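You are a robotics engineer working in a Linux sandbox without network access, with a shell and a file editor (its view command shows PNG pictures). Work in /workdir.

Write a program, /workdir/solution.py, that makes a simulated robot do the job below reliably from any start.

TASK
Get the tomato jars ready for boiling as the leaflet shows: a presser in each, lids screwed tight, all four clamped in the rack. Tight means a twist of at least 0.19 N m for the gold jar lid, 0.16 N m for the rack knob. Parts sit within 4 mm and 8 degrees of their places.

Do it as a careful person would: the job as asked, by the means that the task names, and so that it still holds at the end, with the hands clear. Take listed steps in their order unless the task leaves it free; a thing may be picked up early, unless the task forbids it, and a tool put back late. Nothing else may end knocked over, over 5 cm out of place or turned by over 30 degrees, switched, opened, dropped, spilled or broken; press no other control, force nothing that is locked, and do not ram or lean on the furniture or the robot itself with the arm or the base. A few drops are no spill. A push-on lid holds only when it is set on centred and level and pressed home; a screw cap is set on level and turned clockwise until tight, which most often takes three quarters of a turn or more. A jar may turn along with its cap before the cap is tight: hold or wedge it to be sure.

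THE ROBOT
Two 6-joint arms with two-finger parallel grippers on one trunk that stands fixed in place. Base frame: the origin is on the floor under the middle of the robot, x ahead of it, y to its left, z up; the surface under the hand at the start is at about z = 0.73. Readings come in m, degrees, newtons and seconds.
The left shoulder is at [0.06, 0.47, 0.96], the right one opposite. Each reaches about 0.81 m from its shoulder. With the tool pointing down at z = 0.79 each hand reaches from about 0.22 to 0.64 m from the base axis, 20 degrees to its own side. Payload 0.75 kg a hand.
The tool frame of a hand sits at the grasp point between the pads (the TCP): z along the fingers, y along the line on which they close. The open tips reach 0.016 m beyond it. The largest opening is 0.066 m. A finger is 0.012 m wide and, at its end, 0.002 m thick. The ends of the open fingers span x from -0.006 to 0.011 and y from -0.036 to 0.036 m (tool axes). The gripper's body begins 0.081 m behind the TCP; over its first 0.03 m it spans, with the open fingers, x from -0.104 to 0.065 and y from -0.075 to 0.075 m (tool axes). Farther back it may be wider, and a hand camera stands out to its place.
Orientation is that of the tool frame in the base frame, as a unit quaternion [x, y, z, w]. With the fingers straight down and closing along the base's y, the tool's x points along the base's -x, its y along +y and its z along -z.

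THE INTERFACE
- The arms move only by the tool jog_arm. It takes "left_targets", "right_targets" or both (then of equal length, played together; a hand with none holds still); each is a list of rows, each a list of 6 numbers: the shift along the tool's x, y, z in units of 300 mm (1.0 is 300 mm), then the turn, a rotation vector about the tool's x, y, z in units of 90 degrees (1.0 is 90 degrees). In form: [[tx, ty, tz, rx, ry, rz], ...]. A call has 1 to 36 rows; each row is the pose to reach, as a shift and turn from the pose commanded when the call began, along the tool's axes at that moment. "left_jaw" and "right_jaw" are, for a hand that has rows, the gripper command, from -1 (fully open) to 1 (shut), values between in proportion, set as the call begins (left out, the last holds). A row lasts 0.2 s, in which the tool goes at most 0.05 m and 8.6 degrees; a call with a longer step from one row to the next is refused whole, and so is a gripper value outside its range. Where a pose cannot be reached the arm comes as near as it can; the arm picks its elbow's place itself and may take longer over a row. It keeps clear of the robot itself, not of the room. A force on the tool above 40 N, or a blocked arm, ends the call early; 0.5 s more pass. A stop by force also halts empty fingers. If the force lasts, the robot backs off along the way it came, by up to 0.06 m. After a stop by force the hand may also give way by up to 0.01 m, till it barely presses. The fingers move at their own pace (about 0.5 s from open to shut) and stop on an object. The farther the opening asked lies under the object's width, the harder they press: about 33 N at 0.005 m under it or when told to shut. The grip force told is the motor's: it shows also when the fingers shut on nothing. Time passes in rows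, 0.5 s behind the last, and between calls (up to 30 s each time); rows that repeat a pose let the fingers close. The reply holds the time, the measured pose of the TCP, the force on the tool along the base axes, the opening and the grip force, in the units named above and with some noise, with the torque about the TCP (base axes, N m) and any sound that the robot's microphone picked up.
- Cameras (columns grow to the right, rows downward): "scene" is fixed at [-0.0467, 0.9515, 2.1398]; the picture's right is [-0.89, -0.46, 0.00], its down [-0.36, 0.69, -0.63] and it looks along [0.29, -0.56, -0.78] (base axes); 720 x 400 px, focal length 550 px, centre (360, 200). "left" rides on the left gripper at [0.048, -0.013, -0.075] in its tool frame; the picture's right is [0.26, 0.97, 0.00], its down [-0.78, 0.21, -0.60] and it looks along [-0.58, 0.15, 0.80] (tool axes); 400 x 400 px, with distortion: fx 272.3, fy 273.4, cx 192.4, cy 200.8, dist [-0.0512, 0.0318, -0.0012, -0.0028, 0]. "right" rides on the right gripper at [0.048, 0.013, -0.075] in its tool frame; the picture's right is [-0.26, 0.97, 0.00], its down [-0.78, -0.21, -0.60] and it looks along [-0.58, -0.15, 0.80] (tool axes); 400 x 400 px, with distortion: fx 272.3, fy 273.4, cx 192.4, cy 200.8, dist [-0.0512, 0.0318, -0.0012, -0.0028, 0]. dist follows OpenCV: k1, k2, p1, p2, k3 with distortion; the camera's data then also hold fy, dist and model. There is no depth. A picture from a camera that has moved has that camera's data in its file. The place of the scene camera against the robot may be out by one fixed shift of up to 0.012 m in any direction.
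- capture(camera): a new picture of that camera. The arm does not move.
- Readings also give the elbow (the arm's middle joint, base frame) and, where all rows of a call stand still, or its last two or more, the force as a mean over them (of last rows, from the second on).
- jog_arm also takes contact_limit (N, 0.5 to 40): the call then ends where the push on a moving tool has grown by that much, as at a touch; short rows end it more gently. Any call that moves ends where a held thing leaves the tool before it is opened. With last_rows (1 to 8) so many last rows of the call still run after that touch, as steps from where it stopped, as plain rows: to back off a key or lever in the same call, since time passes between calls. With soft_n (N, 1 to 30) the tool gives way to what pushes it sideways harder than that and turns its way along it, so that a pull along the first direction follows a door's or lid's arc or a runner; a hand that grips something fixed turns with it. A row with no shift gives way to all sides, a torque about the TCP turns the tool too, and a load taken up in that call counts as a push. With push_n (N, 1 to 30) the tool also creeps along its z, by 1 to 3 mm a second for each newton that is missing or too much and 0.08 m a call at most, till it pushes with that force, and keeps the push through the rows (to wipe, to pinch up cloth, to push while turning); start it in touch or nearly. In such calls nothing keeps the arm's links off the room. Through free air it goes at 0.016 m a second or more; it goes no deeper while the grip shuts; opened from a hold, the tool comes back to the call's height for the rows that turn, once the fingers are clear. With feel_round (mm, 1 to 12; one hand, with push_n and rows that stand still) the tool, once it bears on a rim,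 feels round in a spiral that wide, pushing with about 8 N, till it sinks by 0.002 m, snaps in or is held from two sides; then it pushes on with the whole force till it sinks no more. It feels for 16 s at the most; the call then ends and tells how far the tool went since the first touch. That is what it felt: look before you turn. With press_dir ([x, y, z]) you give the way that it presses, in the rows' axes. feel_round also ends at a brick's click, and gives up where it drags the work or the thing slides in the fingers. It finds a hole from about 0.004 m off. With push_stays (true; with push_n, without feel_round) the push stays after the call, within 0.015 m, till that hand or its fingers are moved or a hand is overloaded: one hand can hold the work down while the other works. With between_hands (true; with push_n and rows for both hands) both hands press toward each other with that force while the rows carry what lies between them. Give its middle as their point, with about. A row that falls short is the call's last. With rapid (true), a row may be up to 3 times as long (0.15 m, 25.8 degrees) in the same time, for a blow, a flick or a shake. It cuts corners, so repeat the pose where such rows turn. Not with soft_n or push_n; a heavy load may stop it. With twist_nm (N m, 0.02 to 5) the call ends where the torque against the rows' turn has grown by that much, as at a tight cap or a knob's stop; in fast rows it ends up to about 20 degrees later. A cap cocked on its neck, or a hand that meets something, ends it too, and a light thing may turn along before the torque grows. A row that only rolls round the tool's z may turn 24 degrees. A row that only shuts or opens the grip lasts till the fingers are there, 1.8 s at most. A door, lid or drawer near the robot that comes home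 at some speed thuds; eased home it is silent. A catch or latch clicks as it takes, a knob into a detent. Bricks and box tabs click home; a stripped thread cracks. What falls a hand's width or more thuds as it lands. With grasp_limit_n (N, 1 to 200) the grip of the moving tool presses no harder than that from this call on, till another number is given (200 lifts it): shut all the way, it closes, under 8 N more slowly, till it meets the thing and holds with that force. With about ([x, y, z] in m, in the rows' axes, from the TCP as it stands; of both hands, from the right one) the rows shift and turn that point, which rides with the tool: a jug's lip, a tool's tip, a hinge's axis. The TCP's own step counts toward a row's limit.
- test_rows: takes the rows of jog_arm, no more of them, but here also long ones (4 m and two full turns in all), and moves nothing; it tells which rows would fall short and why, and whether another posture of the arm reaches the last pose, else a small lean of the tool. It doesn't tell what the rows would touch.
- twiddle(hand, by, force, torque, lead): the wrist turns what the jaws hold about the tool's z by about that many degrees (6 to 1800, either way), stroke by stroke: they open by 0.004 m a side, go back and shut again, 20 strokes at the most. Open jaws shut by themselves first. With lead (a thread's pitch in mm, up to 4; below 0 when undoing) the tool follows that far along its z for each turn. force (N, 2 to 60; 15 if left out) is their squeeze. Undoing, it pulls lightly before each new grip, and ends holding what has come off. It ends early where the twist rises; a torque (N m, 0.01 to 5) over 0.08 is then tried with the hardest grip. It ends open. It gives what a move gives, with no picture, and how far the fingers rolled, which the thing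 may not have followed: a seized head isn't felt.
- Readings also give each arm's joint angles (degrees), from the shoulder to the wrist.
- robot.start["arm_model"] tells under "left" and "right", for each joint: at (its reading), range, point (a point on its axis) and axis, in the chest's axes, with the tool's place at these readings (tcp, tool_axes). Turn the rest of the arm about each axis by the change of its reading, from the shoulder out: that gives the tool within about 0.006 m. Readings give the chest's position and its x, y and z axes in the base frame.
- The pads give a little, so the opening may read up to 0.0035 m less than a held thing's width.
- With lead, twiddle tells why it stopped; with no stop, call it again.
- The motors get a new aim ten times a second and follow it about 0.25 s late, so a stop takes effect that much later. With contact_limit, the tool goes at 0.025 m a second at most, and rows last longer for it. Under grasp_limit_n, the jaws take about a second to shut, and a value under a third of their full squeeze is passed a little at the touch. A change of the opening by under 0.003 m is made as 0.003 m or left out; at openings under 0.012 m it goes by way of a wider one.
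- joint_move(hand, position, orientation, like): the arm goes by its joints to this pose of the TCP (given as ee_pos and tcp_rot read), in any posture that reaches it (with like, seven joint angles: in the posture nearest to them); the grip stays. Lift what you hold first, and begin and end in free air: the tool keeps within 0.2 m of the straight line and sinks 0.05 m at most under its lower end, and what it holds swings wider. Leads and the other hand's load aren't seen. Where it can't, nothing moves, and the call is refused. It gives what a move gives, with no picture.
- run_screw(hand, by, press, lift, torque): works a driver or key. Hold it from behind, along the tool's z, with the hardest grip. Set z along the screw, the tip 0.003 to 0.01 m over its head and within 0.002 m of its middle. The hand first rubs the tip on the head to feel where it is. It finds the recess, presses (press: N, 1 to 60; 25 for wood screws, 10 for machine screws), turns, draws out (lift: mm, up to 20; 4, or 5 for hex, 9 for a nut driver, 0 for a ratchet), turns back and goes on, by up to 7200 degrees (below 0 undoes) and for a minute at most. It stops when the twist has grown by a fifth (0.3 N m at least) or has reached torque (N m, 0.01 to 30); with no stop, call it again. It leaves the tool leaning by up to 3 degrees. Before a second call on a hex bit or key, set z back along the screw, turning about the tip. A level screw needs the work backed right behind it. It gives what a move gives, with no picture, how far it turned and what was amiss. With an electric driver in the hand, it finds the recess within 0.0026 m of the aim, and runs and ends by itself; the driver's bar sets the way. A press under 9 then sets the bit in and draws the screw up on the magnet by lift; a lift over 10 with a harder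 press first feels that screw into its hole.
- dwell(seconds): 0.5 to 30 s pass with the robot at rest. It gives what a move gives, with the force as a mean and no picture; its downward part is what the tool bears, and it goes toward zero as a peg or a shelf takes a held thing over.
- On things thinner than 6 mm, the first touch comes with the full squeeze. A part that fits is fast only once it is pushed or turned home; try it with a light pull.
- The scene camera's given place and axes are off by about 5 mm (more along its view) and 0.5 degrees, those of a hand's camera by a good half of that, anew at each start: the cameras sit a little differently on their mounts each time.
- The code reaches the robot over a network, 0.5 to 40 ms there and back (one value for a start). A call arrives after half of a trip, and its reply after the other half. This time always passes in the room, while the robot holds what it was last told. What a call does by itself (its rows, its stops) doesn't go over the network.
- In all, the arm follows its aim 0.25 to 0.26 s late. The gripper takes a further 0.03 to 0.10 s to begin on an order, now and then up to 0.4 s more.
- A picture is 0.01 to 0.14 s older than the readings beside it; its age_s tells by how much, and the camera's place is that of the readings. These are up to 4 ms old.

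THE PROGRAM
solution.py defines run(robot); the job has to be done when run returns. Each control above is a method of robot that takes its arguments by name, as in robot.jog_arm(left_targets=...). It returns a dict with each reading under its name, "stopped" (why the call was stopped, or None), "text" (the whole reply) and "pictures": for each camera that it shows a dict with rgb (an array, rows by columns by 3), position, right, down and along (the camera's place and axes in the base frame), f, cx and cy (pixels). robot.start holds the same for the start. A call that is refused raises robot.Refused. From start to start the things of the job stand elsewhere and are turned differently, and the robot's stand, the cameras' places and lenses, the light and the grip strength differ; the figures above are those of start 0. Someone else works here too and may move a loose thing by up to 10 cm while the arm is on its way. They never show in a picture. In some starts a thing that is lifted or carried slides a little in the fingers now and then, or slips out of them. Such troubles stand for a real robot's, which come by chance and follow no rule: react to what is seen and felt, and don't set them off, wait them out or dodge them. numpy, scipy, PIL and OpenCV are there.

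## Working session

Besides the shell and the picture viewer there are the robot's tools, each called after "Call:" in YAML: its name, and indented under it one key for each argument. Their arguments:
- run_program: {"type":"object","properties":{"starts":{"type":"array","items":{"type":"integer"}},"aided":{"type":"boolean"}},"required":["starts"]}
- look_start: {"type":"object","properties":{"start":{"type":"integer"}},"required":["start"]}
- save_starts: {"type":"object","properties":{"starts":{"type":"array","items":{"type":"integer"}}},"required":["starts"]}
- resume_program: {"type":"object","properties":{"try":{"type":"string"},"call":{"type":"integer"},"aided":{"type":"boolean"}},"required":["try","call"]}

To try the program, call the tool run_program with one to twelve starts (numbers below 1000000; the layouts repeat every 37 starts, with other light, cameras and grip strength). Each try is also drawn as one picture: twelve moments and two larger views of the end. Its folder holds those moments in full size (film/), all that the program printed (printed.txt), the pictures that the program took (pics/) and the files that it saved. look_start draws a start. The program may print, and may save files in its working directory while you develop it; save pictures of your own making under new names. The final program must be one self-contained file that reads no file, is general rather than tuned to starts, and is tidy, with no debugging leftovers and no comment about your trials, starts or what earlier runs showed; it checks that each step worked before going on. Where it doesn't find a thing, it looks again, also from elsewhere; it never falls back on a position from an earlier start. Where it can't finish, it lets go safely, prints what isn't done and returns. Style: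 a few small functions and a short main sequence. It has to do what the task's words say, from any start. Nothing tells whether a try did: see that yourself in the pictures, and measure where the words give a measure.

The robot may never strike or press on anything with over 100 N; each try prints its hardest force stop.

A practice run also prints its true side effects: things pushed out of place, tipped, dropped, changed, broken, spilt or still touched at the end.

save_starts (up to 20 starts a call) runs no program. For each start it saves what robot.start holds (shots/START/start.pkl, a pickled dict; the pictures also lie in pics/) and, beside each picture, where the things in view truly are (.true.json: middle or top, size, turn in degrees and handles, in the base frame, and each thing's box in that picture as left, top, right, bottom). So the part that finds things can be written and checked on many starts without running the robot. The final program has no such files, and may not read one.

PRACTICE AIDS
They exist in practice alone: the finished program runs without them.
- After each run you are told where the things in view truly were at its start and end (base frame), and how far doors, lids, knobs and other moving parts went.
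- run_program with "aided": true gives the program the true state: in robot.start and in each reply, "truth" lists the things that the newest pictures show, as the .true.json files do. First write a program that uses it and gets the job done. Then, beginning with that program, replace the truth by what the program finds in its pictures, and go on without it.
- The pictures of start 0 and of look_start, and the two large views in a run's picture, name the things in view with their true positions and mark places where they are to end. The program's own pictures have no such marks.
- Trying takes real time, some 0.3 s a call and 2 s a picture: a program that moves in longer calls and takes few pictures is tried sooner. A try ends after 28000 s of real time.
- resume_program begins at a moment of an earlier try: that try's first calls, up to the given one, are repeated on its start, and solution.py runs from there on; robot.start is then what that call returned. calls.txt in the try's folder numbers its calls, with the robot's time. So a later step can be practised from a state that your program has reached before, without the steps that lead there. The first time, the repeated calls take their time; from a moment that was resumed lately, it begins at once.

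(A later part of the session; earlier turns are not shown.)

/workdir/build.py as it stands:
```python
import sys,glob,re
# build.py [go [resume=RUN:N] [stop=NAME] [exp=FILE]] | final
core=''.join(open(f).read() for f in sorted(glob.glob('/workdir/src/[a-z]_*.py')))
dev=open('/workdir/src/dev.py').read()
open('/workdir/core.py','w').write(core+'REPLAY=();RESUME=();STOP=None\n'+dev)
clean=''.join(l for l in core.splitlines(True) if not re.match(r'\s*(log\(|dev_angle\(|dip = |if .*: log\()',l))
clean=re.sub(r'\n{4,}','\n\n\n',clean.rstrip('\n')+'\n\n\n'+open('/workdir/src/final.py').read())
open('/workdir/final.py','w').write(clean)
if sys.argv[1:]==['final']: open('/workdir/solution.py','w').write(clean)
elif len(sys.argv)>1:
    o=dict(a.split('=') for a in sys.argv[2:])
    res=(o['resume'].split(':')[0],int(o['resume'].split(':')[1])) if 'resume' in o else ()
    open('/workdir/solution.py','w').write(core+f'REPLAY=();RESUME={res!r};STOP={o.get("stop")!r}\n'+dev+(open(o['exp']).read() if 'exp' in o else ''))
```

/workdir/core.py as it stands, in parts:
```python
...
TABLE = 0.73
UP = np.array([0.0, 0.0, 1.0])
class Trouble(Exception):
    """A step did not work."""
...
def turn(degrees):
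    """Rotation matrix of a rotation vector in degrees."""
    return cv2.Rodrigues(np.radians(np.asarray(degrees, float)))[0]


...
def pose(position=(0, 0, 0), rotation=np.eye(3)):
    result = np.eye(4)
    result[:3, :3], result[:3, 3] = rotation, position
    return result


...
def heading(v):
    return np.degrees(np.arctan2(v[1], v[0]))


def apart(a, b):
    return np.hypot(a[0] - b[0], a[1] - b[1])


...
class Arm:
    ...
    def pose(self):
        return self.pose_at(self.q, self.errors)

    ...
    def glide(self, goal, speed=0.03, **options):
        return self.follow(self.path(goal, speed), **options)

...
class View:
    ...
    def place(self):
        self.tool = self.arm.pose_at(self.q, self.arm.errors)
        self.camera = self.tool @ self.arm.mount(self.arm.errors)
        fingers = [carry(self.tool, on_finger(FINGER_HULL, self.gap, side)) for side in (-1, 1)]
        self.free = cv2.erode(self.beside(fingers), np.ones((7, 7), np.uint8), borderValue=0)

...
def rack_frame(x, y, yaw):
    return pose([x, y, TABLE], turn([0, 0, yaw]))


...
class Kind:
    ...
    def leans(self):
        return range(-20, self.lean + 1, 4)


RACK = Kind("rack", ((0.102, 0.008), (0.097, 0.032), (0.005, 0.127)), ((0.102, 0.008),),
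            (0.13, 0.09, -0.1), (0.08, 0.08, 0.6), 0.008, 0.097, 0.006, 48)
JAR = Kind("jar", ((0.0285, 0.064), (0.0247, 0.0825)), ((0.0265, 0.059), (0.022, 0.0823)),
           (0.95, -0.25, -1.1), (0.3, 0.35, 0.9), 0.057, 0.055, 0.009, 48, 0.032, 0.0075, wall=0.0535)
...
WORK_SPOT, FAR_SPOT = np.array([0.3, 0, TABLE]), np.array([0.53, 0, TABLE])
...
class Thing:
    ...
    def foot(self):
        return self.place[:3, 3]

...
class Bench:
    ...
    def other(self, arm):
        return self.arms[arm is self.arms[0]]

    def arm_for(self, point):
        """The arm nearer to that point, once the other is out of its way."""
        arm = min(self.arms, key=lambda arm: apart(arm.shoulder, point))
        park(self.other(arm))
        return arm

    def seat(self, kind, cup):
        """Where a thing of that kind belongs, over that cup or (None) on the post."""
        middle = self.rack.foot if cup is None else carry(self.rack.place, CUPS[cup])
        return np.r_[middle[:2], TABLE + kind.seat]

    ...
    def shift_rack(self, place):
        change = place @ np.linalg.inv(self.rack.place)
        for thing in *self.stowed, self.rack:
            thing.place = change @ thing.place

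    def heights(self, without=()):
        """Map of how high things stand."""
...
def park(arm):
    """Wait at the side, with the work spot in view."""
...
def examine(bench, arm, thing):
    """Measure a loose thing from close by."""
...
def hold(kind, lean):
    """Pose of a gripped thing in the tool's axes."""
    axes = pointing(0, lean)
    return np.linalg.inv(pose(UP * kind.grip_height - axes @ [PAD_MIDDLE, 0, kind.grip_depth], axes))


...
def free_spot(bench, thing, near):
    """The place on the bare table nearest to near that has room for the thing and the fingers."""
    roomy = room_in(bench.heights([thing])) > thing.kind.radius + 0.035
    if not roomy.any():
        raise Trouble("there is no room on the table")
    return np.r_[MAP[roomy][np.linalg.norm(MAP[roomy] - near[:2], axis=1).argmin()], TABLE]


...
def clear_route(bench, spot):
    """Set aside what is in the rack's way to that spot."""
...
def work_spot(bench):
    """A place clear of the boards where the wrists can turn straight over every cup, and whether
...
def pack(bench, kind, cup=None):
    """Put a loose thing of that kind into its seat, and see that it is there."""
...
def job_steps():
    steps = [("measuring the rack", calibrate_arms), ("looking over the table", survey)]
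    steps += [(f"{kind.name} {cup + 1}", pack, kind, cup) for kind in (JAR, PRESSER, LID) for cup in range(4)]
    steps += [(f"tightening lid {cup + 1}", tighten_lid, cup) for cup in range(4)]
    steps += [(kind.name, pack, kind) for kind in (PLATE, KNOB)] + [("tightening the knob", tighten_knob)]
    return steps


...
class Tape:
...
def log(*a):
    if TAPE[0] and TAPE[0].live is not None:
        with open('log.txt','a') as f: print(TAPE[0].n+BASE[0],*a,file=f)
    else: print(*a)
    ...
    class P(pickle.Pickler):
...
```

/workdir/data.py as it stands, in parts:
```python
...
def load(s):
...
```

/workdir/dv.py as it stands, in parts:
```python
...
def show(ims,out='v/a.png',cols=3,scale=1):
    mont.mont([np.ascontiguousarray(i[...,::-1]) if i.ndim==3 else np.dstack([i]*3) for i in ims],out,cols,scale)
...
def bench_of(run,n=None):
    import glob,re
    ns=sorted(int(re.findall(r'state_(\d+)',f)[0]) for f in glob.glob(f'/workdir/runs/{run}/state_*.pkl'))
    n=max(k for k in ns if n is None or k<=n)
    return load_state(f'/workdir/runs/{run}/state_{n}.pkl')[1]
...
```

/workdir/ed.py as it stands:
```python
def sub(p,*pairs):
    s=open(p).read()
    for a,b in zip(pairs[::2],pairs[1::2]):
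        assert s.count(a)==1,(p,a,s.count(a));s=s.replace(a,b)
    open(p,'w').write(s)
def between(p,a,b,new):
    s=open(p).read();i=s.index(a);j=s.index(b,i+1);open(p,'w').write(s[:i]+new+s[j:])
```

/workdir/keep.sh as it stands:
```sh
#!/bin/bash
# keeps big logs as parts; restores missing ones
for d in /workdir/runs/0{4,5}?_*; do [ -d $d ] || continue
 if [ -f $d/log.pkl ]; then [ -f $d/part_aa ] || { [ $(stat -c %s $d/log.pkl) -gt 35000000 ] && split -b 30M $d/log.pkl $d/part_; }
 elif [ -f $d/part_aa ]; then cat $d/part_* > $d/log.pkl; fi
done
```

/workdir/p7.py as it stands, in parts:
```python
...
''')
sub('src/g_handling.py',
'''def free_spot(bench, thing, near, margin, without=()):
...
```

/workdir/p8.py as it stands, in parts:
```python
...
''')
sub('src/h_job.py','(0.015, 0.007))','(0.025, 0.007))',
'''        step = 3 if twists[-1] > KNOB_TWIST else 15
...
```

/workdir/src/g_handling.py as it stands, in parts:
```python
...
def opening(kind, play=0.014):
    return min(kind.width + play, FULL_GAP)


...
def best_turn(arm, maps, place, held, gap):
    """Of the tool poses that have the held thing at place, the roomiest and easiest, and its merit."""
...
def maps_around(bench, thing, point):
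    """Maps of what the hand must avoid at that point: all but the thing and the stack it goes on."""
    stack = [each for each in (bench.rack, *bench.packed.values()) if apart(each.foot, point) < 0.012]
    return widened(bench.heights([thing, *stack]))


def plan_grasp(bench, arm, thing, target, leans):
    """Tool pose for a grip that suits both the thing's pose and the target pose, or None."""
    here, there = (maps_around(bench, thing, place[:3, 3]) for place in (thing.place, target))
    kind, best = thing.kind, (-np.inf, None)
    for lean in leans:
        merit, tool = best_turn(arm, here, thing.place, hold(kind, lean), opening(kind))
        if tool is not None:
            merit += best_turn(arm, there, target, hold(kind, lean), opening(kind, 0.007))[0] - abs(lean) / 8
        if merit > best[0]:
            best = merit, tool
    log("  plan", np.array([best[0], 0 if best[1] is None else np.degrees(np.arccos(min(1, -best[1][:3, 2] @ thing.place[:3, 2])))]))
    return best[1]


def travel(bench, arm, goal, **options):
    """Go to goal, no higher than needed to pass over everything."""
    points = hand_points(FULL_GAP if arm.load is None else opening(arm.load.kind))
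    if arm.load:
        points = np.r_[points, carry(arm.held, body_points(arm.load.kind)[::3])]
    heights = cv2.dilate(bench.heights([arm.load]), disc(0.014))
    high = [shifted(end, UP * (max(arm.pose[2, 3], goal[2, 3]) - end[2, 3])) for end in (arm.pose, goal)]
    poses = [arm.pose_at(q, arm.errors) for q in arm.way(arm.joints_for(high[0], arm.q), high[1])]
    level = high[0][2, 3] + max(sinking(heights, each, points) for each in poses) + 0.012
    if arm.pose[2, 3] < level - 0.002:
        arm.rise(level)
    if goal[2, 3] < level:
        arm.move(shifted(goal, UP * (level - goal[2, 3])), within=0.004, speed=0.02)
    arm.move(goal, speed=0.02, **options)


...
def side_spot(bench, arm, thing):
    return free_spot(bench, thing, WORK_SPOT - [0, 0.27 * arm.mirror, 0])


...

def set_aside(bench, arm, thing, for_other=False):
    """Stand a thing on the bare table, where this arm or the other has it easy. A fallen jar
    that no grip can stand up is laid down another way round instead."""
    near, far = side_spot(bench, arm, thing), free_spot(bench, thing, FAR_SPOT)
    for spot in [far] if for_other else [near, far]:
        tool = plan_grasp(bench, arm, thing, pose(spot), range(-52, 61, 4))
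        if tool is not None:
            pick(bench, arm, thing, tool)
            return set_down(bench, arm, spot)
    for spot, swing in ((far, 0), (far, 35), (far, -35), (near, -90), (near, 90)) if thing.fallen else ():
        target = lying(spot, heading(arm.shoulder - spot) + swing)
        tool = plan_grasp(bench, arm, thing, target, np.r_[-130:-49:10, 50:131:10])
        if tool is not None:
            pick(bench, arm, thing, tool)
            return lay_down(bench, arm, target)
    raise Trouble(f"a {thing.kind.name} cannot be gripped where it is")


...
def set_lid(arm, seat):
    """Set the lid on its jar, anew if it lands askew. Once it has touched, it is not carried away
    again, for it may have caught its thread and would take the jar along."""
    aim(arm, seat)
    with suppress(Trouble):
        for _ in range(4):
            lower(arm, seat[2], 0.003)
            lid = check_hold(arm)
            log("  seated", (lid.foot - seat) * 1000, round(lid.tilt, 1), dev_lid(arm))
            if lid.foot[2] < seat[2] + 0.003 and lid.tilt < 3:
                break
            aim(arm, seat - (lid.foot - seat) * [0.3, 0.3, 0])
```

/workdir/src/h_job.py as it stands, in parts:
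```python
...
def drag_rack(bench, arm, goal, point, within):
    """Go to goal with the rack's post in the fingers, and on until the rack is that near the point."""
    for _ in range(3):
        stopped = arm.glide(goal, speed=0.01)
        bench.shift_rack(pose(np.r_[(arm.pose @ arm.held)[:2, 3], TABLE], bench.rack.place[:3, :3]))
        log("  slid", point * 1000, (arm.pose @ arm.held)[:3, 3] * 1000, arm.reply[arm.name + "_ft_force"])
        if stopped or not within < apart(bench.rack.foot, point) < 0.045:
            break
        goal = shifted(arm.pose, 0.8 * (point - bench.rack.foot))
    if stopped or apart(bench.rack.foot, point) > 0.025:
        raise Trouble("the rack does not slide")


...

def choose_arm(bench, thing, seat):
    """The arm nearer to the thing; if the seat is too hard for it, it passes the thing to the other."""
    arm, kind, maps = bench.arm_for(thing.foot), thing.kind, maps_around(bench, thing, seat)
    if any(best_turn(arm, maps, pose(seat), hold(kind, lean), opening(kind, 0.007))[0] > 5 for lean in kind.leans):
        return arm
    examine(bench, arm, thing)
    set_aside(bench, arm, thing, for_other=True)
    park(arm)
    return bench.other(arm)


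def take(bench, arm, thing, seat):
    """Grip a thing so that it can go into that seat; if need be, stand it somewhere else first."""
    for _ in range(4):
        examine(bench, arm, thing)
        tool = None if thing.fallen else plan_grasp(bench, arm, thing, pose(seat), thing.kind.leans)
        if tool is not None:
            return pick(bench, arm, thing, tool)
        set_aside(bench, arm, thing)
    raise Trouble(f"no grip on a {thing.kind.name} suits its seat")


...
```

```bash
cd /workdir && bash keep.sh; grep -h "OFFSET\|seated" runs/052_*/log.txt | cut -d' ' -f2- | sed 's/  */ /g' | tr '\n' ' ' | sed 's/OFFSET/\nOFF/g;s/seated/|/g'; echo; grep -h -A1 " slid " runs/052_*/log.txt | grep -v "^--" | cut -c1-110;  grep -B9 -A3 "TROUBLE" runs/052_start129/log.txt | cut -c1-200 | head -50
```

```text
 
OFF 180 3.7  | [-2.24 -1.07 3.43] 7.8 true [-2. -2. 3.] tilt 9 jar z 0.778 tilt 0  | [0.36 0.99 3.31] 9.6 true [4. 1. 2.] tilt 10 jar z 0.778 tilt 0  | [-0.16 -0.87 0.45] 0.4 true [ 0. 0. -0.] tilt 0 jar z 0.778 tilt 0  
OFF 90 3.9  | [-2.5 3.95 7.08] 2.5 true [-3. 4. 5.] tilt 2 jar z 0.778 tilt 0  | [-0. -1.28 1.41] 1.0 true [ 0. -1. -0.] tilt 1 jar z 0.778 tilt 0  
OFF 180 4.4  | [-0.58 -0.96 6.38] 1.7 true [-2. -2. 5.] tilt 1 jar z 0.779 tilt 2  | [0.63 0.54 0.78] 1.1 true [ 0. 0. -0.] tilt 1 jar z 0.778 tilt 1  
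OFF 180 4.4  | [-0.59 -2.04 2.89] 5.7 true [-1. -2. 2.] tilt 6 jar z 0.778 tilt 0  | [1.63 2.67 3.27] 4.6 true [2. 2. 3.] tilt 6 jar z 0.778 tilt 0  | [ 0.22 -0.49 1.45] 1.6 true [ 1. -1. -1.] tilt 2 jar z 0.779 tilt 2  
OFF 180 2.7  | [-0.63 -0.91 1.24] 0.6 true [ 0. 0. -0.] tilt 1 jar z 0.778 tilt 1  
OFF 0 4.4  | [1.47 5.25 4.77] 8.7 true [2. 4. 3.] tilt 9 jar z 0.778 tilt 0  | [-0.29 -0.29 1.37] 0.2 true [ 0. 0. -0.] tilt 0 jar z 0.778 tilt 0  
OFF 0 2.9  | [1.11 3.4 4.93] 8.7 true [1. 3. 3.] tilt 9 jar z 0.778 tilt 0  | [0.49 1.2 4.43] 0.6 true [ 0. 0. -0.] tilt 0 jar z 0.781 tilt 0  | [-0.25 0.91 3.64] 0.9 true [ 0. 0. -0.] tilt 0 jar z 0.779 tilt 0  | [-0.18 -1.72 3.49] 0.3 true [-1. 1. -0.] tilt 1 jar z 0.779 tilt 1  
OFF 180 3.7  | [-0.26 -0.48 7.44] 1.3 true [-2. -2. 5.] tilt 1 jar z 0.779 tilt 2  | [0.04 0.29 1.44] 0.4 true [ 0. 0. -0.] tilt 0 jar z 0.778 tilt 0  
OFF 180 3.0  | [-0.74 -1.62 6.79] 1.4 true [-2. -3. 5.] tilt 2 jar z 0.779 tilt 2  | [-0.63 -1.68 0.76] 0.1 true [-1. 0. -0.] tilt 1 jar z 0.778 tilt 0  
OFF 90 3.9  | [-1.95 4.18 7.47] 1.0 true [-3. 5. 6.] tilt 0 jar z 0.778 tilt 0  | [-0.92 -1.41 1.08] 0.7 true [ 0. 0. -0.] tilt 0 jar z 0.778 tilt 0  
OFF 180 3.7  | [-0.67 -0.35 0.71] 0.7 true [ 0. 0. -0.] tilt 1 jar z 0.778 tilt 0  
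OFF -135 3.8  | [ 0.99 -2.5 0.87] 0.4 true [ 0. -1. -0.] tilt 1 jar z 0.778 tilt 1  
OFF 0 2.6  | [0.7 0.85 1.56] 2.1 true [ 1. 0. -1.] tilt 2 jar z 0.779 tilt 2  
OFF 45 2.7  | [-0.04 1.93 3.96] 7.9 true [1. 2. 2.] tilt 8 jar z 0.778 tilt 0  | [-0.04 -0.46 1.39] 0.6 true [ 1. -1. -0.] tilt 1 jar z 0.778 tilt 0  
OFF -135 3.5  | [ 0.15 -0.68 1.13] 0.7 true [ 0. 0. -0.] tilt 1 jar z 0.778 tilt 1  
OFF 180 3.8  | [ 0.45 -0.34 1.31] 0.7 true [-1. -1. -0.] tilt 1 jar z 0.778 tilt 1  
OFF 180 4.2  | [-1.24 -2.26 1.17] 1.3 true [-1. -1. -0.] tilt 1 jar z 0.778 tilt 1  
OFF 180 3.1  | [-1.19 -2.9 1.41] 0.2 true [ 0. 0. -0.] tilt 0 jar z 0.778 tilt 0  
OFF 0 2.8  | [1.74 2.43 4.57] 9.7 true [3. 4. 3.] tilt 10 jar z 0.778 tilt 0  | [-0.22 -0.3 7.01] 3.5 true [3. 2. 5.] tilt 4 jar z 0.778 tilt 0  | [1.68 1.29 7.15] 3.0 true [2. 2. 5.] tilt 3 jar z 0.778 tilt 0  | [0.15 1.64 5.93] 5.2 true [2. 2. 3.] tilt 6 jar z 0.778 tilt 0  
OFF 0 4.0  | [0.97 2.63 1.04] 0.5 true [ 0. 1. -0.] tilt 0 jar z 0.778 tilt 0  
OFF 45 2.7  | [0.77 3.64 4.87] 8.0 true [1. 5. 4.] tilt 8 jar z 0.778 tilt 0  | [-0.29 -1.62 1.29] 0.8 true [ 0. 0. -0.] tilt 1 jar z 0.778 tilt 1  
OFF 180 3.4  | [-0.42 -1.62 0.76] 0.4 true [ 0. 0. -0.] tilt 1 jar z 0.778 tilt 1  
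OFF 0 2.7  | [1.15 3.02 4.37] 8.4 true [1. 4. 3.] tilt 9 jar z 0.778 tilt 0  | [ 0.1 -0.45 5.43] 1.5 true [ 0. -1. -0.] tilt 1 jar z 0.782 tilt 1  | [1.33 1.49 2. ] 1.4 true [ 1. 0. -1.] tilt 1 jar z 0.779 tilt 1  
OFF 180 4.4  | [-0.65 -1.61 6.68] 1.7 true [-2. -2. 6.] tilt 2 jar z 0.778 tilt 1  | [-0.64 0.31 0.91] 0.4 true [ 0. 0. -0.] tilt 0 jar z 0.778 tilt 0 
82   slid [319.57 -88.26 730.  ] [322.97 -94.19 729.83] [10.6, 10.4, -7.4]
83   slid [302. -62. 730.] [296.62 -63.03 732.68] [-5.2, -10.2, -4.3]
90 rack [299.31 -59.6 ] 0.92
113   slid [320.44  94.8  730.  ] [323.77 102.33 730.31] [10.6, -9.4, -7.2]
114   slid [302.  60. 730.] [294.23  62.35 733.32] [-5.4, 12.2, -3.3]
115   slid [302.  60. 730.] [297.64  59.22 732.61] [-8.3, 11.2, -4.1]
122 rack [299.23  53.86] 0.85
82   slid [320.06 -84.5  730.  ] [324.33 -89.59 729.42] [9.5, 9.7, -6.8]
83   slid [302. -54. 730.] [295.69 -56.8  733.  ] [-5.9, -12.2, -3.7]
90 rack [297.9  -53.96] 0.89
88   slid [329.33 -96.45 730.  ] [ 330.48 -100.29  729.82] [9.6, 12.5, -2.7]
89   slid [302. -46. 730.] [298.57 -49.04 734.35] [-6.2, -13.7, -4.8]
96 rack [301.67 -44.36] 0.91
86   slid [330.44   7.07 730.  ] [344.07  17.84 729.95] [8.5, -7.1, -6.6]
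87   slid [310.   0. 730.] [294.2   -2.98 730.07] [2.1, 0.0, -8.5]
88   slid [310.   0. 730.] [305.01  -1.45 729.56] [-5.5, 9.1, -1.3]
95 rack [305.19   0.9 ] 0.17
105 TROUBLE the rack is not where it was slid to
140 rack [381.58   5.56] 0.85
158   slid [325.67   2.64 730.  ] [332.48  10.57 729.73] [11.3, -13.1, -4.4]
159   slid [310.   0. 730.] [300.44  -1.19 729.75] [7.7, -14.3, -7.6]
160   slid [310.   0. 730.] [305.89   1.02 730.52] [-6.3, 11.4, -3.6]
167 rack [307.63  -0.09] 0.94
113   slid [329.79  97.35 730.  ] [333.92 104.46 729.02] [11.3, -9.9, -7.6]
114   slid [302.  64. 730.] [293.78  64.78 732.36] [-6.3, 11.6, -4.4]
115   slid [302.  64. 730.] [300.22  63.01 731.94] [-7.1, 11.8, -3.4]
122 rack [303.08  58.83] 0.89
74 rack [478.57 -94.71] 0.92
74   plan [28.91  8.  ]
77 rack [478.12 -95.  ] 0.98
81   gripped 7.4 [ 3.79 -0.18  6.01]
82   slid [320.06 -84.5  730.  ] [324.33 -89.59 729.42] [9.5, 9.7, -6.8]
83   slid [302. -54. 730.] [295.69 -56.8  733.  ] [-5.9, -12.2, -3.7]
90 rack [297.9  -53.96] 0.89
95   fit jar [473.22 180.06 737.66] 0.3 0.87 0.95
95   plan [-inf   0.]
95 TROUBLE a jar cannot be gripped where it is
130 rack [298.1  -53.06] 0.94
130 survey [('c', 592, -289), ('j', 562, 80), ('j', 600, 171), ('j', 473, 180), ('j', 467, 58), ('l', 558, -417), ('l', 483, -264), ('l', 380, -463), ('l', 363, -363), ('k', 470, -435), ('p', 310, 290
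130 == pack ['jar', 0]
135   fit jar [473.31 179.81 737.39] 0.3 0.87 0.96
135   plan [ 2.75 36.  ]
138   fit jar [474.46 180.42 736.68] 0.2 0.74 0.97
141   gripped 56.1 [ 3.35 -0.32  8.05]
141 TROUBLE the left arm cannot put a jar there
146   held [ 0.18  0.32 -1.32  0.17 -0.19 -0.  ] 0.83
186 rack [298.11 -52.84] 0.93
186 survey [('c', 591, -289), ('j', 562, 80), ('j', 600, 171), ('j', 467, 58), ('j', 247, 235), ('l', 558, -417), ('l', 380, -463), ('l', 484, -263), ('l', 363, -363), ('k', 471, -436), ('p', 310, 290
--
322   down [-1.06 -1.94 -0.36] [-2.8, 6.3, 4.2]
328 rack [298.31 -52.73] 0.97
328   fit jar [253.65  -2.89 736.89] 0.4 0.84 0.86
328 done jar 4 42s
328 == pack ['lid', 0]
333 rack [297.64 -54.02] 0.92
337   fit lid [ 381.76 -463.05  737.27] 13.3 0.91 0.99
337   plan [28.77  4.  ]
341   fit lid [ 381.59 -463.38  737.11] 13.4 0.09 0.01
341 TROUBLE a lid is no longer where it was
378 rack [298.01 -53.19] 0.95
378 survey [('c', 592, -289), ('l', 285, -484), ('l', 558, -417), ('l', 484, -264), ('l', 363, -363), ('k', 471, -436), ('p', 380, 97), ('p', 405, 231), ('p', 311, 291), ('p', 329, 209)]
378 == pack ['lid', 0]
```

```bash
cd /workdir && python - <<'E'
from ed import *
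sub('src/g_handling.py','seat[2] + 0.003 and lid.tilt','seat[2] + 0.0045 and lid.tilt')
E
python build.py; cat > t96.py <<'E'
# planning-only simulation of the packing sequence
from dv import *
import glob,time,sys
from multiprocessing import Pool
C=core;EV=[]
C.log=lambda *a:None
C.park=lambda a:None;C.examine=lambda *a:None;C.view_rack=lambda *a:None;C.seat_for=lambda b,v,k,c:b.seat(k,c)
def pick(bench,arm,thing,tool):
    h=np.linalg.inv(tool)@thing.place;arm.load=thing;arm.held=pose(h[:3,3]+RNG.normal(size=3)*[.001,0,.001],turn([0,RNG.normal()*1.,0])@h[:3,:3])
def hover(bench,arm,target,h):
    m,tool=best_turn(arm,maps_around(bench,arm.load,target),pose(target),arm.held,opening(arm.load.kind,.007))
    if tool is None: raise Trouble('cannot put')
    arm.merit=m
def set_down(bench,arm,spot): hover(bench,arm,spot,0);arm.load.place=pose(spot);arm.load=None;EV.append(f'{arm.name[0]}>({spot[0]*1e3:.0f},{spot[1]*1e3:.0f})')
class Done(Exception): pass
def rack_unmoved(b,a): raise Done(a)
C.pick,C.hover,C.set_down,C.rack_unmoved=pick,hover,set_down,rack_unmoved;C.fetch_rack=lambda b:None
def one(a):
    global RNG
    run,n,seed=a;RNG=np.random.default_rng(seed);b=bench_of(run,n);EV.clear();out=[]
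    for x in b.arms: x.missed=[]
    spot,_=work_spot(b);clear_route(b,spot)
    b.shift_rack(pose(spot+RNG.normal(size=3)*[.004,.005,0],turn(UP*RNG.normal()*8)@b.rack.place[:3,:3]))
    for name,step,*d in job_steps():
        if step is not pack: continue
        EV.clear()
        for k in range(3):
            try: pack(b,*d)
            except Done as e:
                arm=e.args[0];t=arm.load;arm.load=None;cup=d[1] if len(d)>1 else None
                t.place=pose(b.seat(d[0],cup));b.loose.remove(t);b.packed[d[0],cup]=t
                if arm.merit<5: EV.append('m%.0f'%arm.merit)
                break
            except Trouble as e:
                EV.append('!'+str(e)[-22:])
                for arm in b.arms:
                    if arm.load: set_down(b,arm,side_spot(b,arm,arm.load))
        else: out.append(f'FAIL {name} {EV}');break
        if EV: out.append(f'{name} {" ".join(EV)}')
    return f'{run} rack {b.rack.foot[0]*1e3:.0f},{b.rack.foot[1]*1e3:.0f},{heading(b.rack.place[:3,0]):.0f}: '+'; '.join(out)
jobs=[];done=set()
for f in sorted(glob.glob('runs/04[2-9]*/log.txt')+glob.glob('runs/051*/log.txt'),key=lambda f:int(f.split('start')[1].split('/')[0])%37):
    run=f.split('/')[1];lay=int(run.split('start')[1])%37
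    ns=sorted(int(g.split('_')[-1][:-4]) for g in glob.glob(f'runs/{run}/state_*.pkl'))
    if len(ns)<2 or ns[1]>140 or lay in done: continue
    done.add(lay);jobs+=[(run,ns[1],lay*10+s) for s in range(4 if lay in(6,7,9,18,20) else int(sys.argv[1]))]
with Pool(2) as P:
    for l in P.imap(one,jobs): print(l,flush=True)
E
time timeout 570 python t96.py 0
```

```text
045_start43 rack 298,-48,-12: jar 1 l>(530,-24)
045_start43 rack 300,-51,-11: jar 1 l>(530,-24)
045_start43 rack 298,-53,-5: jar 1 l>(530,-24)
045_start43 rack 305,-34,-2: 
048_start44 rack 302,-65,-4: jar 1 l>(530,-24)
048_start44 rack 302,-57,-1: jar 1 l>(530,-24)
048_start44 rack 298,-60,-13: jar 1 l>(530,-24)
048_start44 rack 298,-56,2: jar 1 l>(530,-24)
049_start83 rack 303,66,14: 
049_start83 rack 306,65,2: 
049_start83 rack 302,72,4: 
049_start83 rack 306,62,11: 
048_start55 rack 304,-58,7: 
048_start55 rack 300,-60,-16: FAIL jar 1 ['!cannot put', 'l>(248,234)', '!cannot put', 'l>(248,234)', '!cannot put', 'l>(248,234)']
048_start55 rack 300,-48,5: jar 1 l>(530,-28)
048_start55 rack 307,-53,11: 
042_start20 rack 303,-46,-0: FAIL jar 1 ['!cannot put', 'l>(300,328)', '!cannot put', 'l>(300,328)', '!cannot put', 'l>(300,328)']
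042_start20 rack 310,-47,-9: jar 1 l>(530,-26)
042_start20 rack 309,-48,-5: jar 1 l>(530,-26)
042_start20 rack 300,-46,11: 
real	2m29.879s
user	4m38.381s
sys	0m0.835s
```

```bash
cd /workdir && cat > t97.py <<'E'
from dv import *
core.log=lambda *a:None
for run,x,y,yaw in(('048_start55',300,-60,-16),('042_start20',303,-46,0),('048_start55',304,-58,7)):
    b=bench_of(run,75);b.shift_rack(rack_frame(x/1e3,y/1e3,yaw));L,R=b.arms
    t=min((t for t in b.loose if t.kind is JAR),key=lambda t:apart(t.foot,L.shoulder))
    def row(arm,p): m=maps_around(b,t,p);return ' '.join('%4.0f'%best_turn(arm,m,pose(p),hold(JAR,l),opening(JAR,.007))[0] for l in range(0,61,4))
    print(run,'lean     ',' '.join('%4d'%l for l in range(0,61,4)))
    for name,p in(('cup0',b.seat(JAR,0)),('cup1',b.seat(JAR,1)),('cup2',b.seat(JAR,2)),('cup3',b.seat(JAR,3)),('jar',t.foot),('far',free_spot(b,t,FAR_SPOT)),('far2',free_spot(b,t,np.array([.45,0,0]))),('mid',free_spot(b,t,np.array([.26,.1,0])))):
        for a in b.arms: print('%5s %4.0f %4.0f %s '%(name,*p[:2]*1e3,a.name[0]),row(a,p))
E
python t97.py
```

```text
048_start55 lean         0    4    8   12   16   20   24   28   32   36   40   44   48   52   56   60
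 cup0  332 -117 l  -inf -inf -inf -inf -inf -inf -inf -inf -inf -inf -inf -inf -inf -inf -inf -inf
 cup0  332 -117 r    15   15   15   15   15   15   15   14   14   14   14   14   14   14   14   14
 cup1  243  -92 l  -inf -inf -inf   12   13   13   -1 -inf -inf -inf -inf -inf -inf -inf -inf -inf
 cup1  243  -92 r    15   15   14   14   14   14   12   12   12   12   14   14   14   14   14    4
 cup2  357  -28 l  -inf -inf   12   14   14   14   15   15   15   15   15   14   14    9    9 -inf
 cup2  357  -28 r    15   13   13   13   13   13   13   13   13   14   14   14   14   14   14   13
 cup3  268   -3 l    15   15   15   15   15   15   15   15   15   14   14   14   14   14   14   14
 cup3  268   -3 r    15   14   14   14   14   14    5 -inf -inf -inf -inf -inf -inf -inf -inf -inf
  jar  473  180 l    15   15   15   15   15   15   15   15   14   14   14   14   14   14   14   14
  jar  473  180 r  -inf -inf -inf -inf -inf -inf -inf -inf -inf -inf -inf -inf -inf -inf -inf -inf
  far  530  -28 l  -inf -inf -inf -inf -inf -inf -inf -inf -inf -inf -inf -inf -inf -inf -inf -inf
  far  530  -28 r  -inf -inf -inf -inf -inf -inf   13   15   15   15   15   15   15   15   14   14
 far2  466  -36 l  -inf -inf -inf -inf -inf -inf   11    2   11   12   13   14   14   14 -inf -inf
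 far2  466  -36 r  -inf -inf -inf   14   15   15   15   15   15   15   15   15   14   14   14   14
  mid  260  102 l    15   15   15   15   15   14   14   14   14   14   14   14   14   14   14   14
  mid  260  102 r  -inf -inf -inf   13   15   15   15   15   15   15   14   14   14   14 -inf -inf
042_start20 lean         0    4    8   12   16   20   24   28   32   36   40   44   48   52   56   60
 cup0  349  -92 l  -inf -inf -inf -inf -inf -inf -inf -inf -inf -inf -inf -inf -inf -inf    2 -inf
 cup0  349  -92 r    14   14   14   15   14   15   15   15   14   14   14   14   14   14   14   14
 cup1  257  -92 l  -inf -inf -inf   -1   12   13   -1 -inf -inf -inf -inf -inf -inf -inf -inf -inf
 cup1  257  -92 r    15   15   15   15   15   15   15   14   14   14   14   14   14   14   14   14
 cup2  349    0 l    14   14   14   15   15   15   15   15   15   15   15   15   14   14   12    9
 cup2  349    0 r    14   12   11   11    9   10    9   11   11   13   12   12   13   13   13   10
 cup3  257    0 l    15   15   15   15   15   15   15   15   15   14   14   14   14   14   14   14
 cup3  257    0 r    15   14   14   14   14   14   -1 -inf -inf -inf -inf -inf -inf -inf -inf -inf
  jar  532  268 l    14   14   14   14   14   14   14   14   14   14   14   14   14   14   14   14
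  jar  532  268 r  -inf -inf -inf -inf -inf -inf -inf -inf -inf -inf -inf -inf -inf -inf -inf -inf
  far  530  -26 l  -inf -inf -inf -inf -inf -inf -inf -inf -inf   11   11   10 -inf -inf -inf -inf
  far  530  -26 r  -inf -inf -inf -inf -inf -inf   13   15   15   15   15   15   15   15   14   14
 far2  468  -26 l  -inf -inf -inf -inf -inf -inf   14   15   15   14   15   14   14   14 -inf -inf
 far2  468  -26 r  -inf -inf -inf   13   15   15   15   15   15   15   15   14   14   14   14   14
  mid  256  114 l    15   15   15   15   14   14   14   14   14   14   14   14   14   14   14   14
  mid  256  114 r  -inf -inf -inf -inf   13   14   15   15   15   14   14   14   14   14 -inf -inf
048_start55 lean         0    4    8   12   16   20   24   28   32   36   40   44   48   52   56   60
 cup0  355  -98 l  -inf -inf -inf -inf -inf -inf -inf -inf -inf -inf -inf    0    5    6    9 -inf
 cup0  355  -98 r    14   14   14   14   14   14   15   15   14   14   14   14   14   14   14   14
 cup1  264 -109 l  -inf -inf -inf -inf -inf    1   -3 -inf -inf -inf -inf -inf -inf -inf -inf -inf
 cup1  264 -109 r    15   15   15   15   15   15   14   14   14   14   14   14   14   14   14   14
 cup2  344   -7 l    13   15   15   15   15   15   15   15   15   15   14   14   14   12   -1 -inf
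 cup2  344   -7 r    15   13   11   11    9    7    9   10   10   11   11   11   13   12   12    7
 cup3  253  -18 l    15   15   15   15   15   15   14   14   14   14   14   14   14   14   14   14
 cup3  253  -18 r    15   14   14   14   14   14    9 -inf -inf -inf -inf -inf -inf -inf -inf -inf
  jar  473  180 l    15   15   15   15   15   15   15   15   14   14   14   14   14   14   14   14
  jar  473  180 r  -inf -inf -inf -inf -inf -inf -inf -inf -inf -inf -inf -inf -inf -inf -inf -inf
  far  530  -28 l  -inf -inf -inf -inf -inf -inf -inf -inf -inf -inf -inf -inf -inf -inf -inf -inf
  far  530  -28 r  -inf -inf -inf -inf -inf -inf   13   15   15   15   15   15   15   15   14   14
 far2  470  -36 l  -inf -inf -inf -inf -inf -inf    7   -3   10   11   12   13   14   14 -inf -inf
 far2  470  -36 r  -inf -inf -inf   14   15   15   15   15   15   15   15   15   15   14   14   14
  mid  258  102 l    15   15   15   15   15   14   14   14   14   14   14   14   14   14   14   14
  mid  258  102 r  -inf -inf -inf   13   15   15   15   15   14   14   14   14   14   14 -inf -inf
```

```bash
cd /workdir && python - <<'E'
from ed import *
between('src/g_handling.py','def plan_grasp(','def travel(','''def put_merits(bench, arm, thing, target, leans):
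    """For each lean of the grip: how well the arm can put the thing at the target pose."""
    maps, gap = maps_around(bench, thing, target[:3, 3]), opening(thing.kind, 0.007)
    return np.array([best_turn(arm, maps, target, hold(thing.kind, lean), gap)[0] for lean in leans])


def plan_grasp(bench, arm, thing, target, leans):
    """Tool pose for a grip that suits both the thing's pose and the target pose, or None."""
    kind, maps = thing.kind, maps_around(bench, thing, thing.foot)
    picks, tools = zip(*(best_turn(arm, maps, thing.place, hold(kind, lean), opening(kind)) for lean in leans))
    puts = put_merits(bench, arm, thing, target, leans)
    on_the_brink = ndimage.binary_dilation(np.isinf(puts))
    merits = picks + puts - 6 * on_the_brink - np.abs(leans) / 8
    log("  plan", np.array([merits.max(), leans[merits.argmax()]]))
    return tools[merits.argmax()] if merits.max() > -np.inf else None


''')
between('src/g_handling.py','def set_aside(','    for spot, swing in','''def set_aside(bench, arm, thing, wanted=()):
    """Stand a thing on the bare table: at a wanted spot, or else where the arm has it easy.
    A fallen jar that no grip can stand up is laid down another way round instead."""
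    near, far = side_spot(bench, arm, thing), free_spot(bench, thing, FAR_SPOT)
    for spot in *wanted, near, far:
        tool = plan_grasp(bench, arm, thing, pose(spot), range(-52, 61, 4))
        if tool is not None:
            pick(bench, arm, thing, tool)
            return set_down(bench, arm, spot)
''')
between('src/h_job.py','def choose_arm(','def take(','''def choose_arm(bench, thing, seat):
    """The arm nearer to the thing; if the seat is too hard for it, it passes the thing to the other."""
    arm = bench.arm_for(thing.foot)
    if np.sum(put_merits(bench, arm, thing, pose(seat), thing.kind.leans) > 5) > 1:
        return arm
    for _ in range(4):
        spots = sorted((free_spot(bench, thing, WORK_SPOT + [ahead, 0, 0]) for ahead in (-0.04, 0.15)),
                       key=lambda spot: max(apart(each.shoulder, spot) for each in bench.arms))
        examine(bench, arm, thing)
        set_aside(bench, arm, thing, spots)
        if not thing.fallen and min(apart(thing.foot, spot) for spot in spots) < 0.01:
            park(arm)
            return bench.other(arm)
    raise Trouble(f"a {thing.kind.name} cannot be passed to the other arm")


''')
sub('t96.py',"RNG.normal(size=3)*[.004,.005,0]","RNG.normal(size=3)*[.004,.005,0]+[0,np.sign(round(spot[1],2))*.006*(seed%4),0]")
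E
python build.py; time timeout 570 python t96.py 1
```

```text
045_start37 rack 303,-3,-2: 
048_start38 rack 298,-4,-0: 
045_start39 rack 301,6,3: 
049_start77 rack 308,4,-3: 
049_start78 rack 298,-7,11: 
044_start42 rack 304,-2,-13: 
045_start43 rack 298,-48,-12: jar 1 l>(248,112)
045_start43 rack 300,-57,-11: jar 1 l>(250,102)
045_start43 rack 298,-65,-5: jar 1 l>(250,94); presser 1 m2
045_start43 rack 305,-52,-2: jar 1 l>(252,106)
048_start44 rack 302,-77,-4: jar 1 l>(252,82); presser 1 l>(244,70)
048_start44 rack 302,-75,-1: jar 1 l>(248,82); jar 2 l>(248,82); presser 1 l>(240,70)
048_start44 rack 298,-60,-13: jar 1 l>(462,-24)
048_start44 rack 298,-62,2: jar 1 l>(460,-24)
048_start82 rack 310,-2,-10: 
049_start83 rack 303,78,14: lid 3 r>(252,-80)
049_start83 rack 306,83,2: lid 3 r>(252,-74)
049_start83 rack 302,72,4: lid 3 r>(250,-86)
049_start83 rack 306,68,11: lid 3 r>(250,-88)
046_start47 rack 297,1,6: 
048_start49 rack 299,5,-6: 
049_start87 rack 315,5,2: 
044_start51 rack 301,9,20: jar 4 l>(278,246)
049_start89 rack 302,4,15: 
044_start53 rack 299,2,-4: 
046_start54 rack 303,9,18: presser 4 l>(300,270)
048_start55 rack 304,-58,7: jar 1 l>(250,100)
048_start55 rack 300,-66,-16: jar 1 l>(248,92); presser 1 l>(240,80)
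048_start55 rack 300,-60,5: jar 1 l>(248,98)
048_start55 rack 307,-71,11: jar 1 l>(250,86); jar 2 l>(250,86)
049_start93 rack 300,6,-6: 
042_start20 rack 303,-46,-0: jar 1 l>(252,112)
042_start20 rack 310,-53,-9: jar 1 l>(248,102); presser 1 m4
042_start20 rack 309,-60,-5: jar 1 l>(250,96)
042_start20 rack 300,-64,11: jar 1 l>(254,96); jar 2 l>(254,96)
042_start21 rack 298,-3,11: 
042_start22 rack 301,-2,-1: 
049_start97 rack 310,-1,10: 
042_start24 rack 304,-1,-5: FAIL presser 3 ['!be gripped where it is', '!be gripped where it is', '!be gripped where it is']
049_start99 rack 300,-2,-19: 
042_start26 rack 301,-0,28: jar 4 m4
real	7m53.233s
user	14m44.299s
sys	0m3.026s
```

```bash
cd /workdir && cat > t98.py <<'E'
from dv import *
ims=[]
for run in('042_start24','049_start98'):
    b=bench_of(run,75);g=b.heights();im=np.zeros((*g.shape,3),np.uint8);im[:]=(120,200,150);im[g>TABLE+.001]=(150,100,60);im[g>TABLE+.009]=(250,250,250);im[g>TABLE+.05]=(200,40,40);im[b.ground>TABLE+.02]=(40,40,40)
    ims.append(im[::-1,::-1]);print([(t.kind.name[0],np.int32(t.foot*1e3).tolist(),round(t.tilt)) for t in b.loose])
show(ims,cols=2)
E
python t98.py; grep -h "TROUBLE\|done" runs/042_start24/log.txt | tail -3; grep -A3 "pack \['presser" runs/049_start98/log.txt | cut -c1-100
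```

```text
[('c', [591, -197, 738], 0), ('j', [512, 360, 738], 0), ('j', [514, 218, 738], 1), ('j', [408, 166, 738], 1), ('j', [610, 283, 738], 1), ('l', [485, -168, 739], 1), ('l', [476, -249, 739], 1), ('l', [383, -232, 738], 1), ('l', [361, -339, 735], 13), ('k', [464, -338, 738], 1), ('p', [400, 369, 739], 1), ('p', [279, 300, 731], 2), ('p', [403, 283, 739], 1), ('p', [438, -521, 734], 10)]
[('c', [592, -197, 739], 1), ('j', [512, 361, 738], 0), ('j', [609, 284, 738], 1), ('j', [409, 167, 738], 1), ('j', [514, 219, 738], 1), ('l', [485, -167, 739], 2), ('l', [384, -232, 738], 1), ('l', [477, -248, 739], 1), ('l', [362, -338, 736], 12), ('k', [465, -338, 738], 2), ('p', [402, 284, 739], 1), ('p', [279, 301, 731], 2), ('p', [399, 370, 740], 2), ('p', [370, 295, 793], 14)]
1099 done clamp plate 519s
1122 done knob 95s
1352 done tightening the knob 1096s
204 == pack ['presser', 0]
208   fit presser [279.71 301.26 730.63] 0.5 0.93 0.98
208   plan [26.79 16.  ]
211   fit presser [279.52 300.46 729.77] 0.1 0.9 0.83
--
241 == pack ['presser', 1]
245   fit presser [400.19 369.34 738.79] 0.6 0.93 0.98
245   plan [29.45  4.  ]
248   fit presser [399.72 370.08 738.77] 0.1 0.1 0.0
--
284 == pack ['presser', 1]
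289 rack [301.53  -5.45] 0.95
293   fit presser [402.78 284.4  739.31] 0.5 0.91 0.99
293   plan [29.4  4. ]
--
321 == pack ['presser', 2]
325   fit presser [468.31 338.02 739.12] 0.4 0.9 0.98
325   plan [29.97  0.  ]
328   fit presser [468.37 337.85 738.56] 0.7 0.95 0.98
--
352 == pack ['presser', 3]
356   fit presser [579.42 353.71 739.16] 0.8 0.89 0.77
356   plan [29.92  0.  ]
359   fit presser [579.65 353.6  738.4 ] 0.7 0.95 0.87
```

View /workdir/v/a.png

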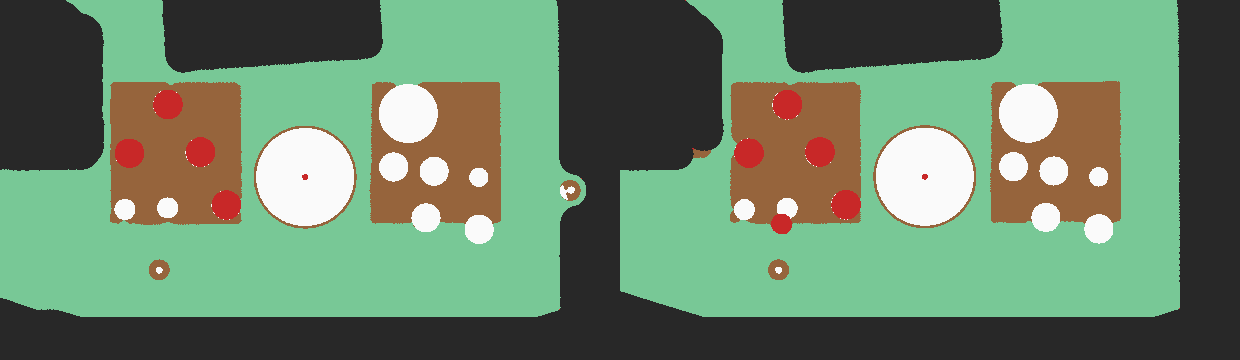

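```bash
cd /workdir && python - <<'E'
from ed import *
sub('src/h_job.py','        stopped = arm.glide(goal, speed=0.01)\n','        stopped = arm.glide(goal, speed=0.01) or arm.gap < RACK.width / 2\n')
E
python build.py go; sed -i 's/0{4,5}?_/0{4,5,6}?_/' keep.sh
```

```text
(no output)
```

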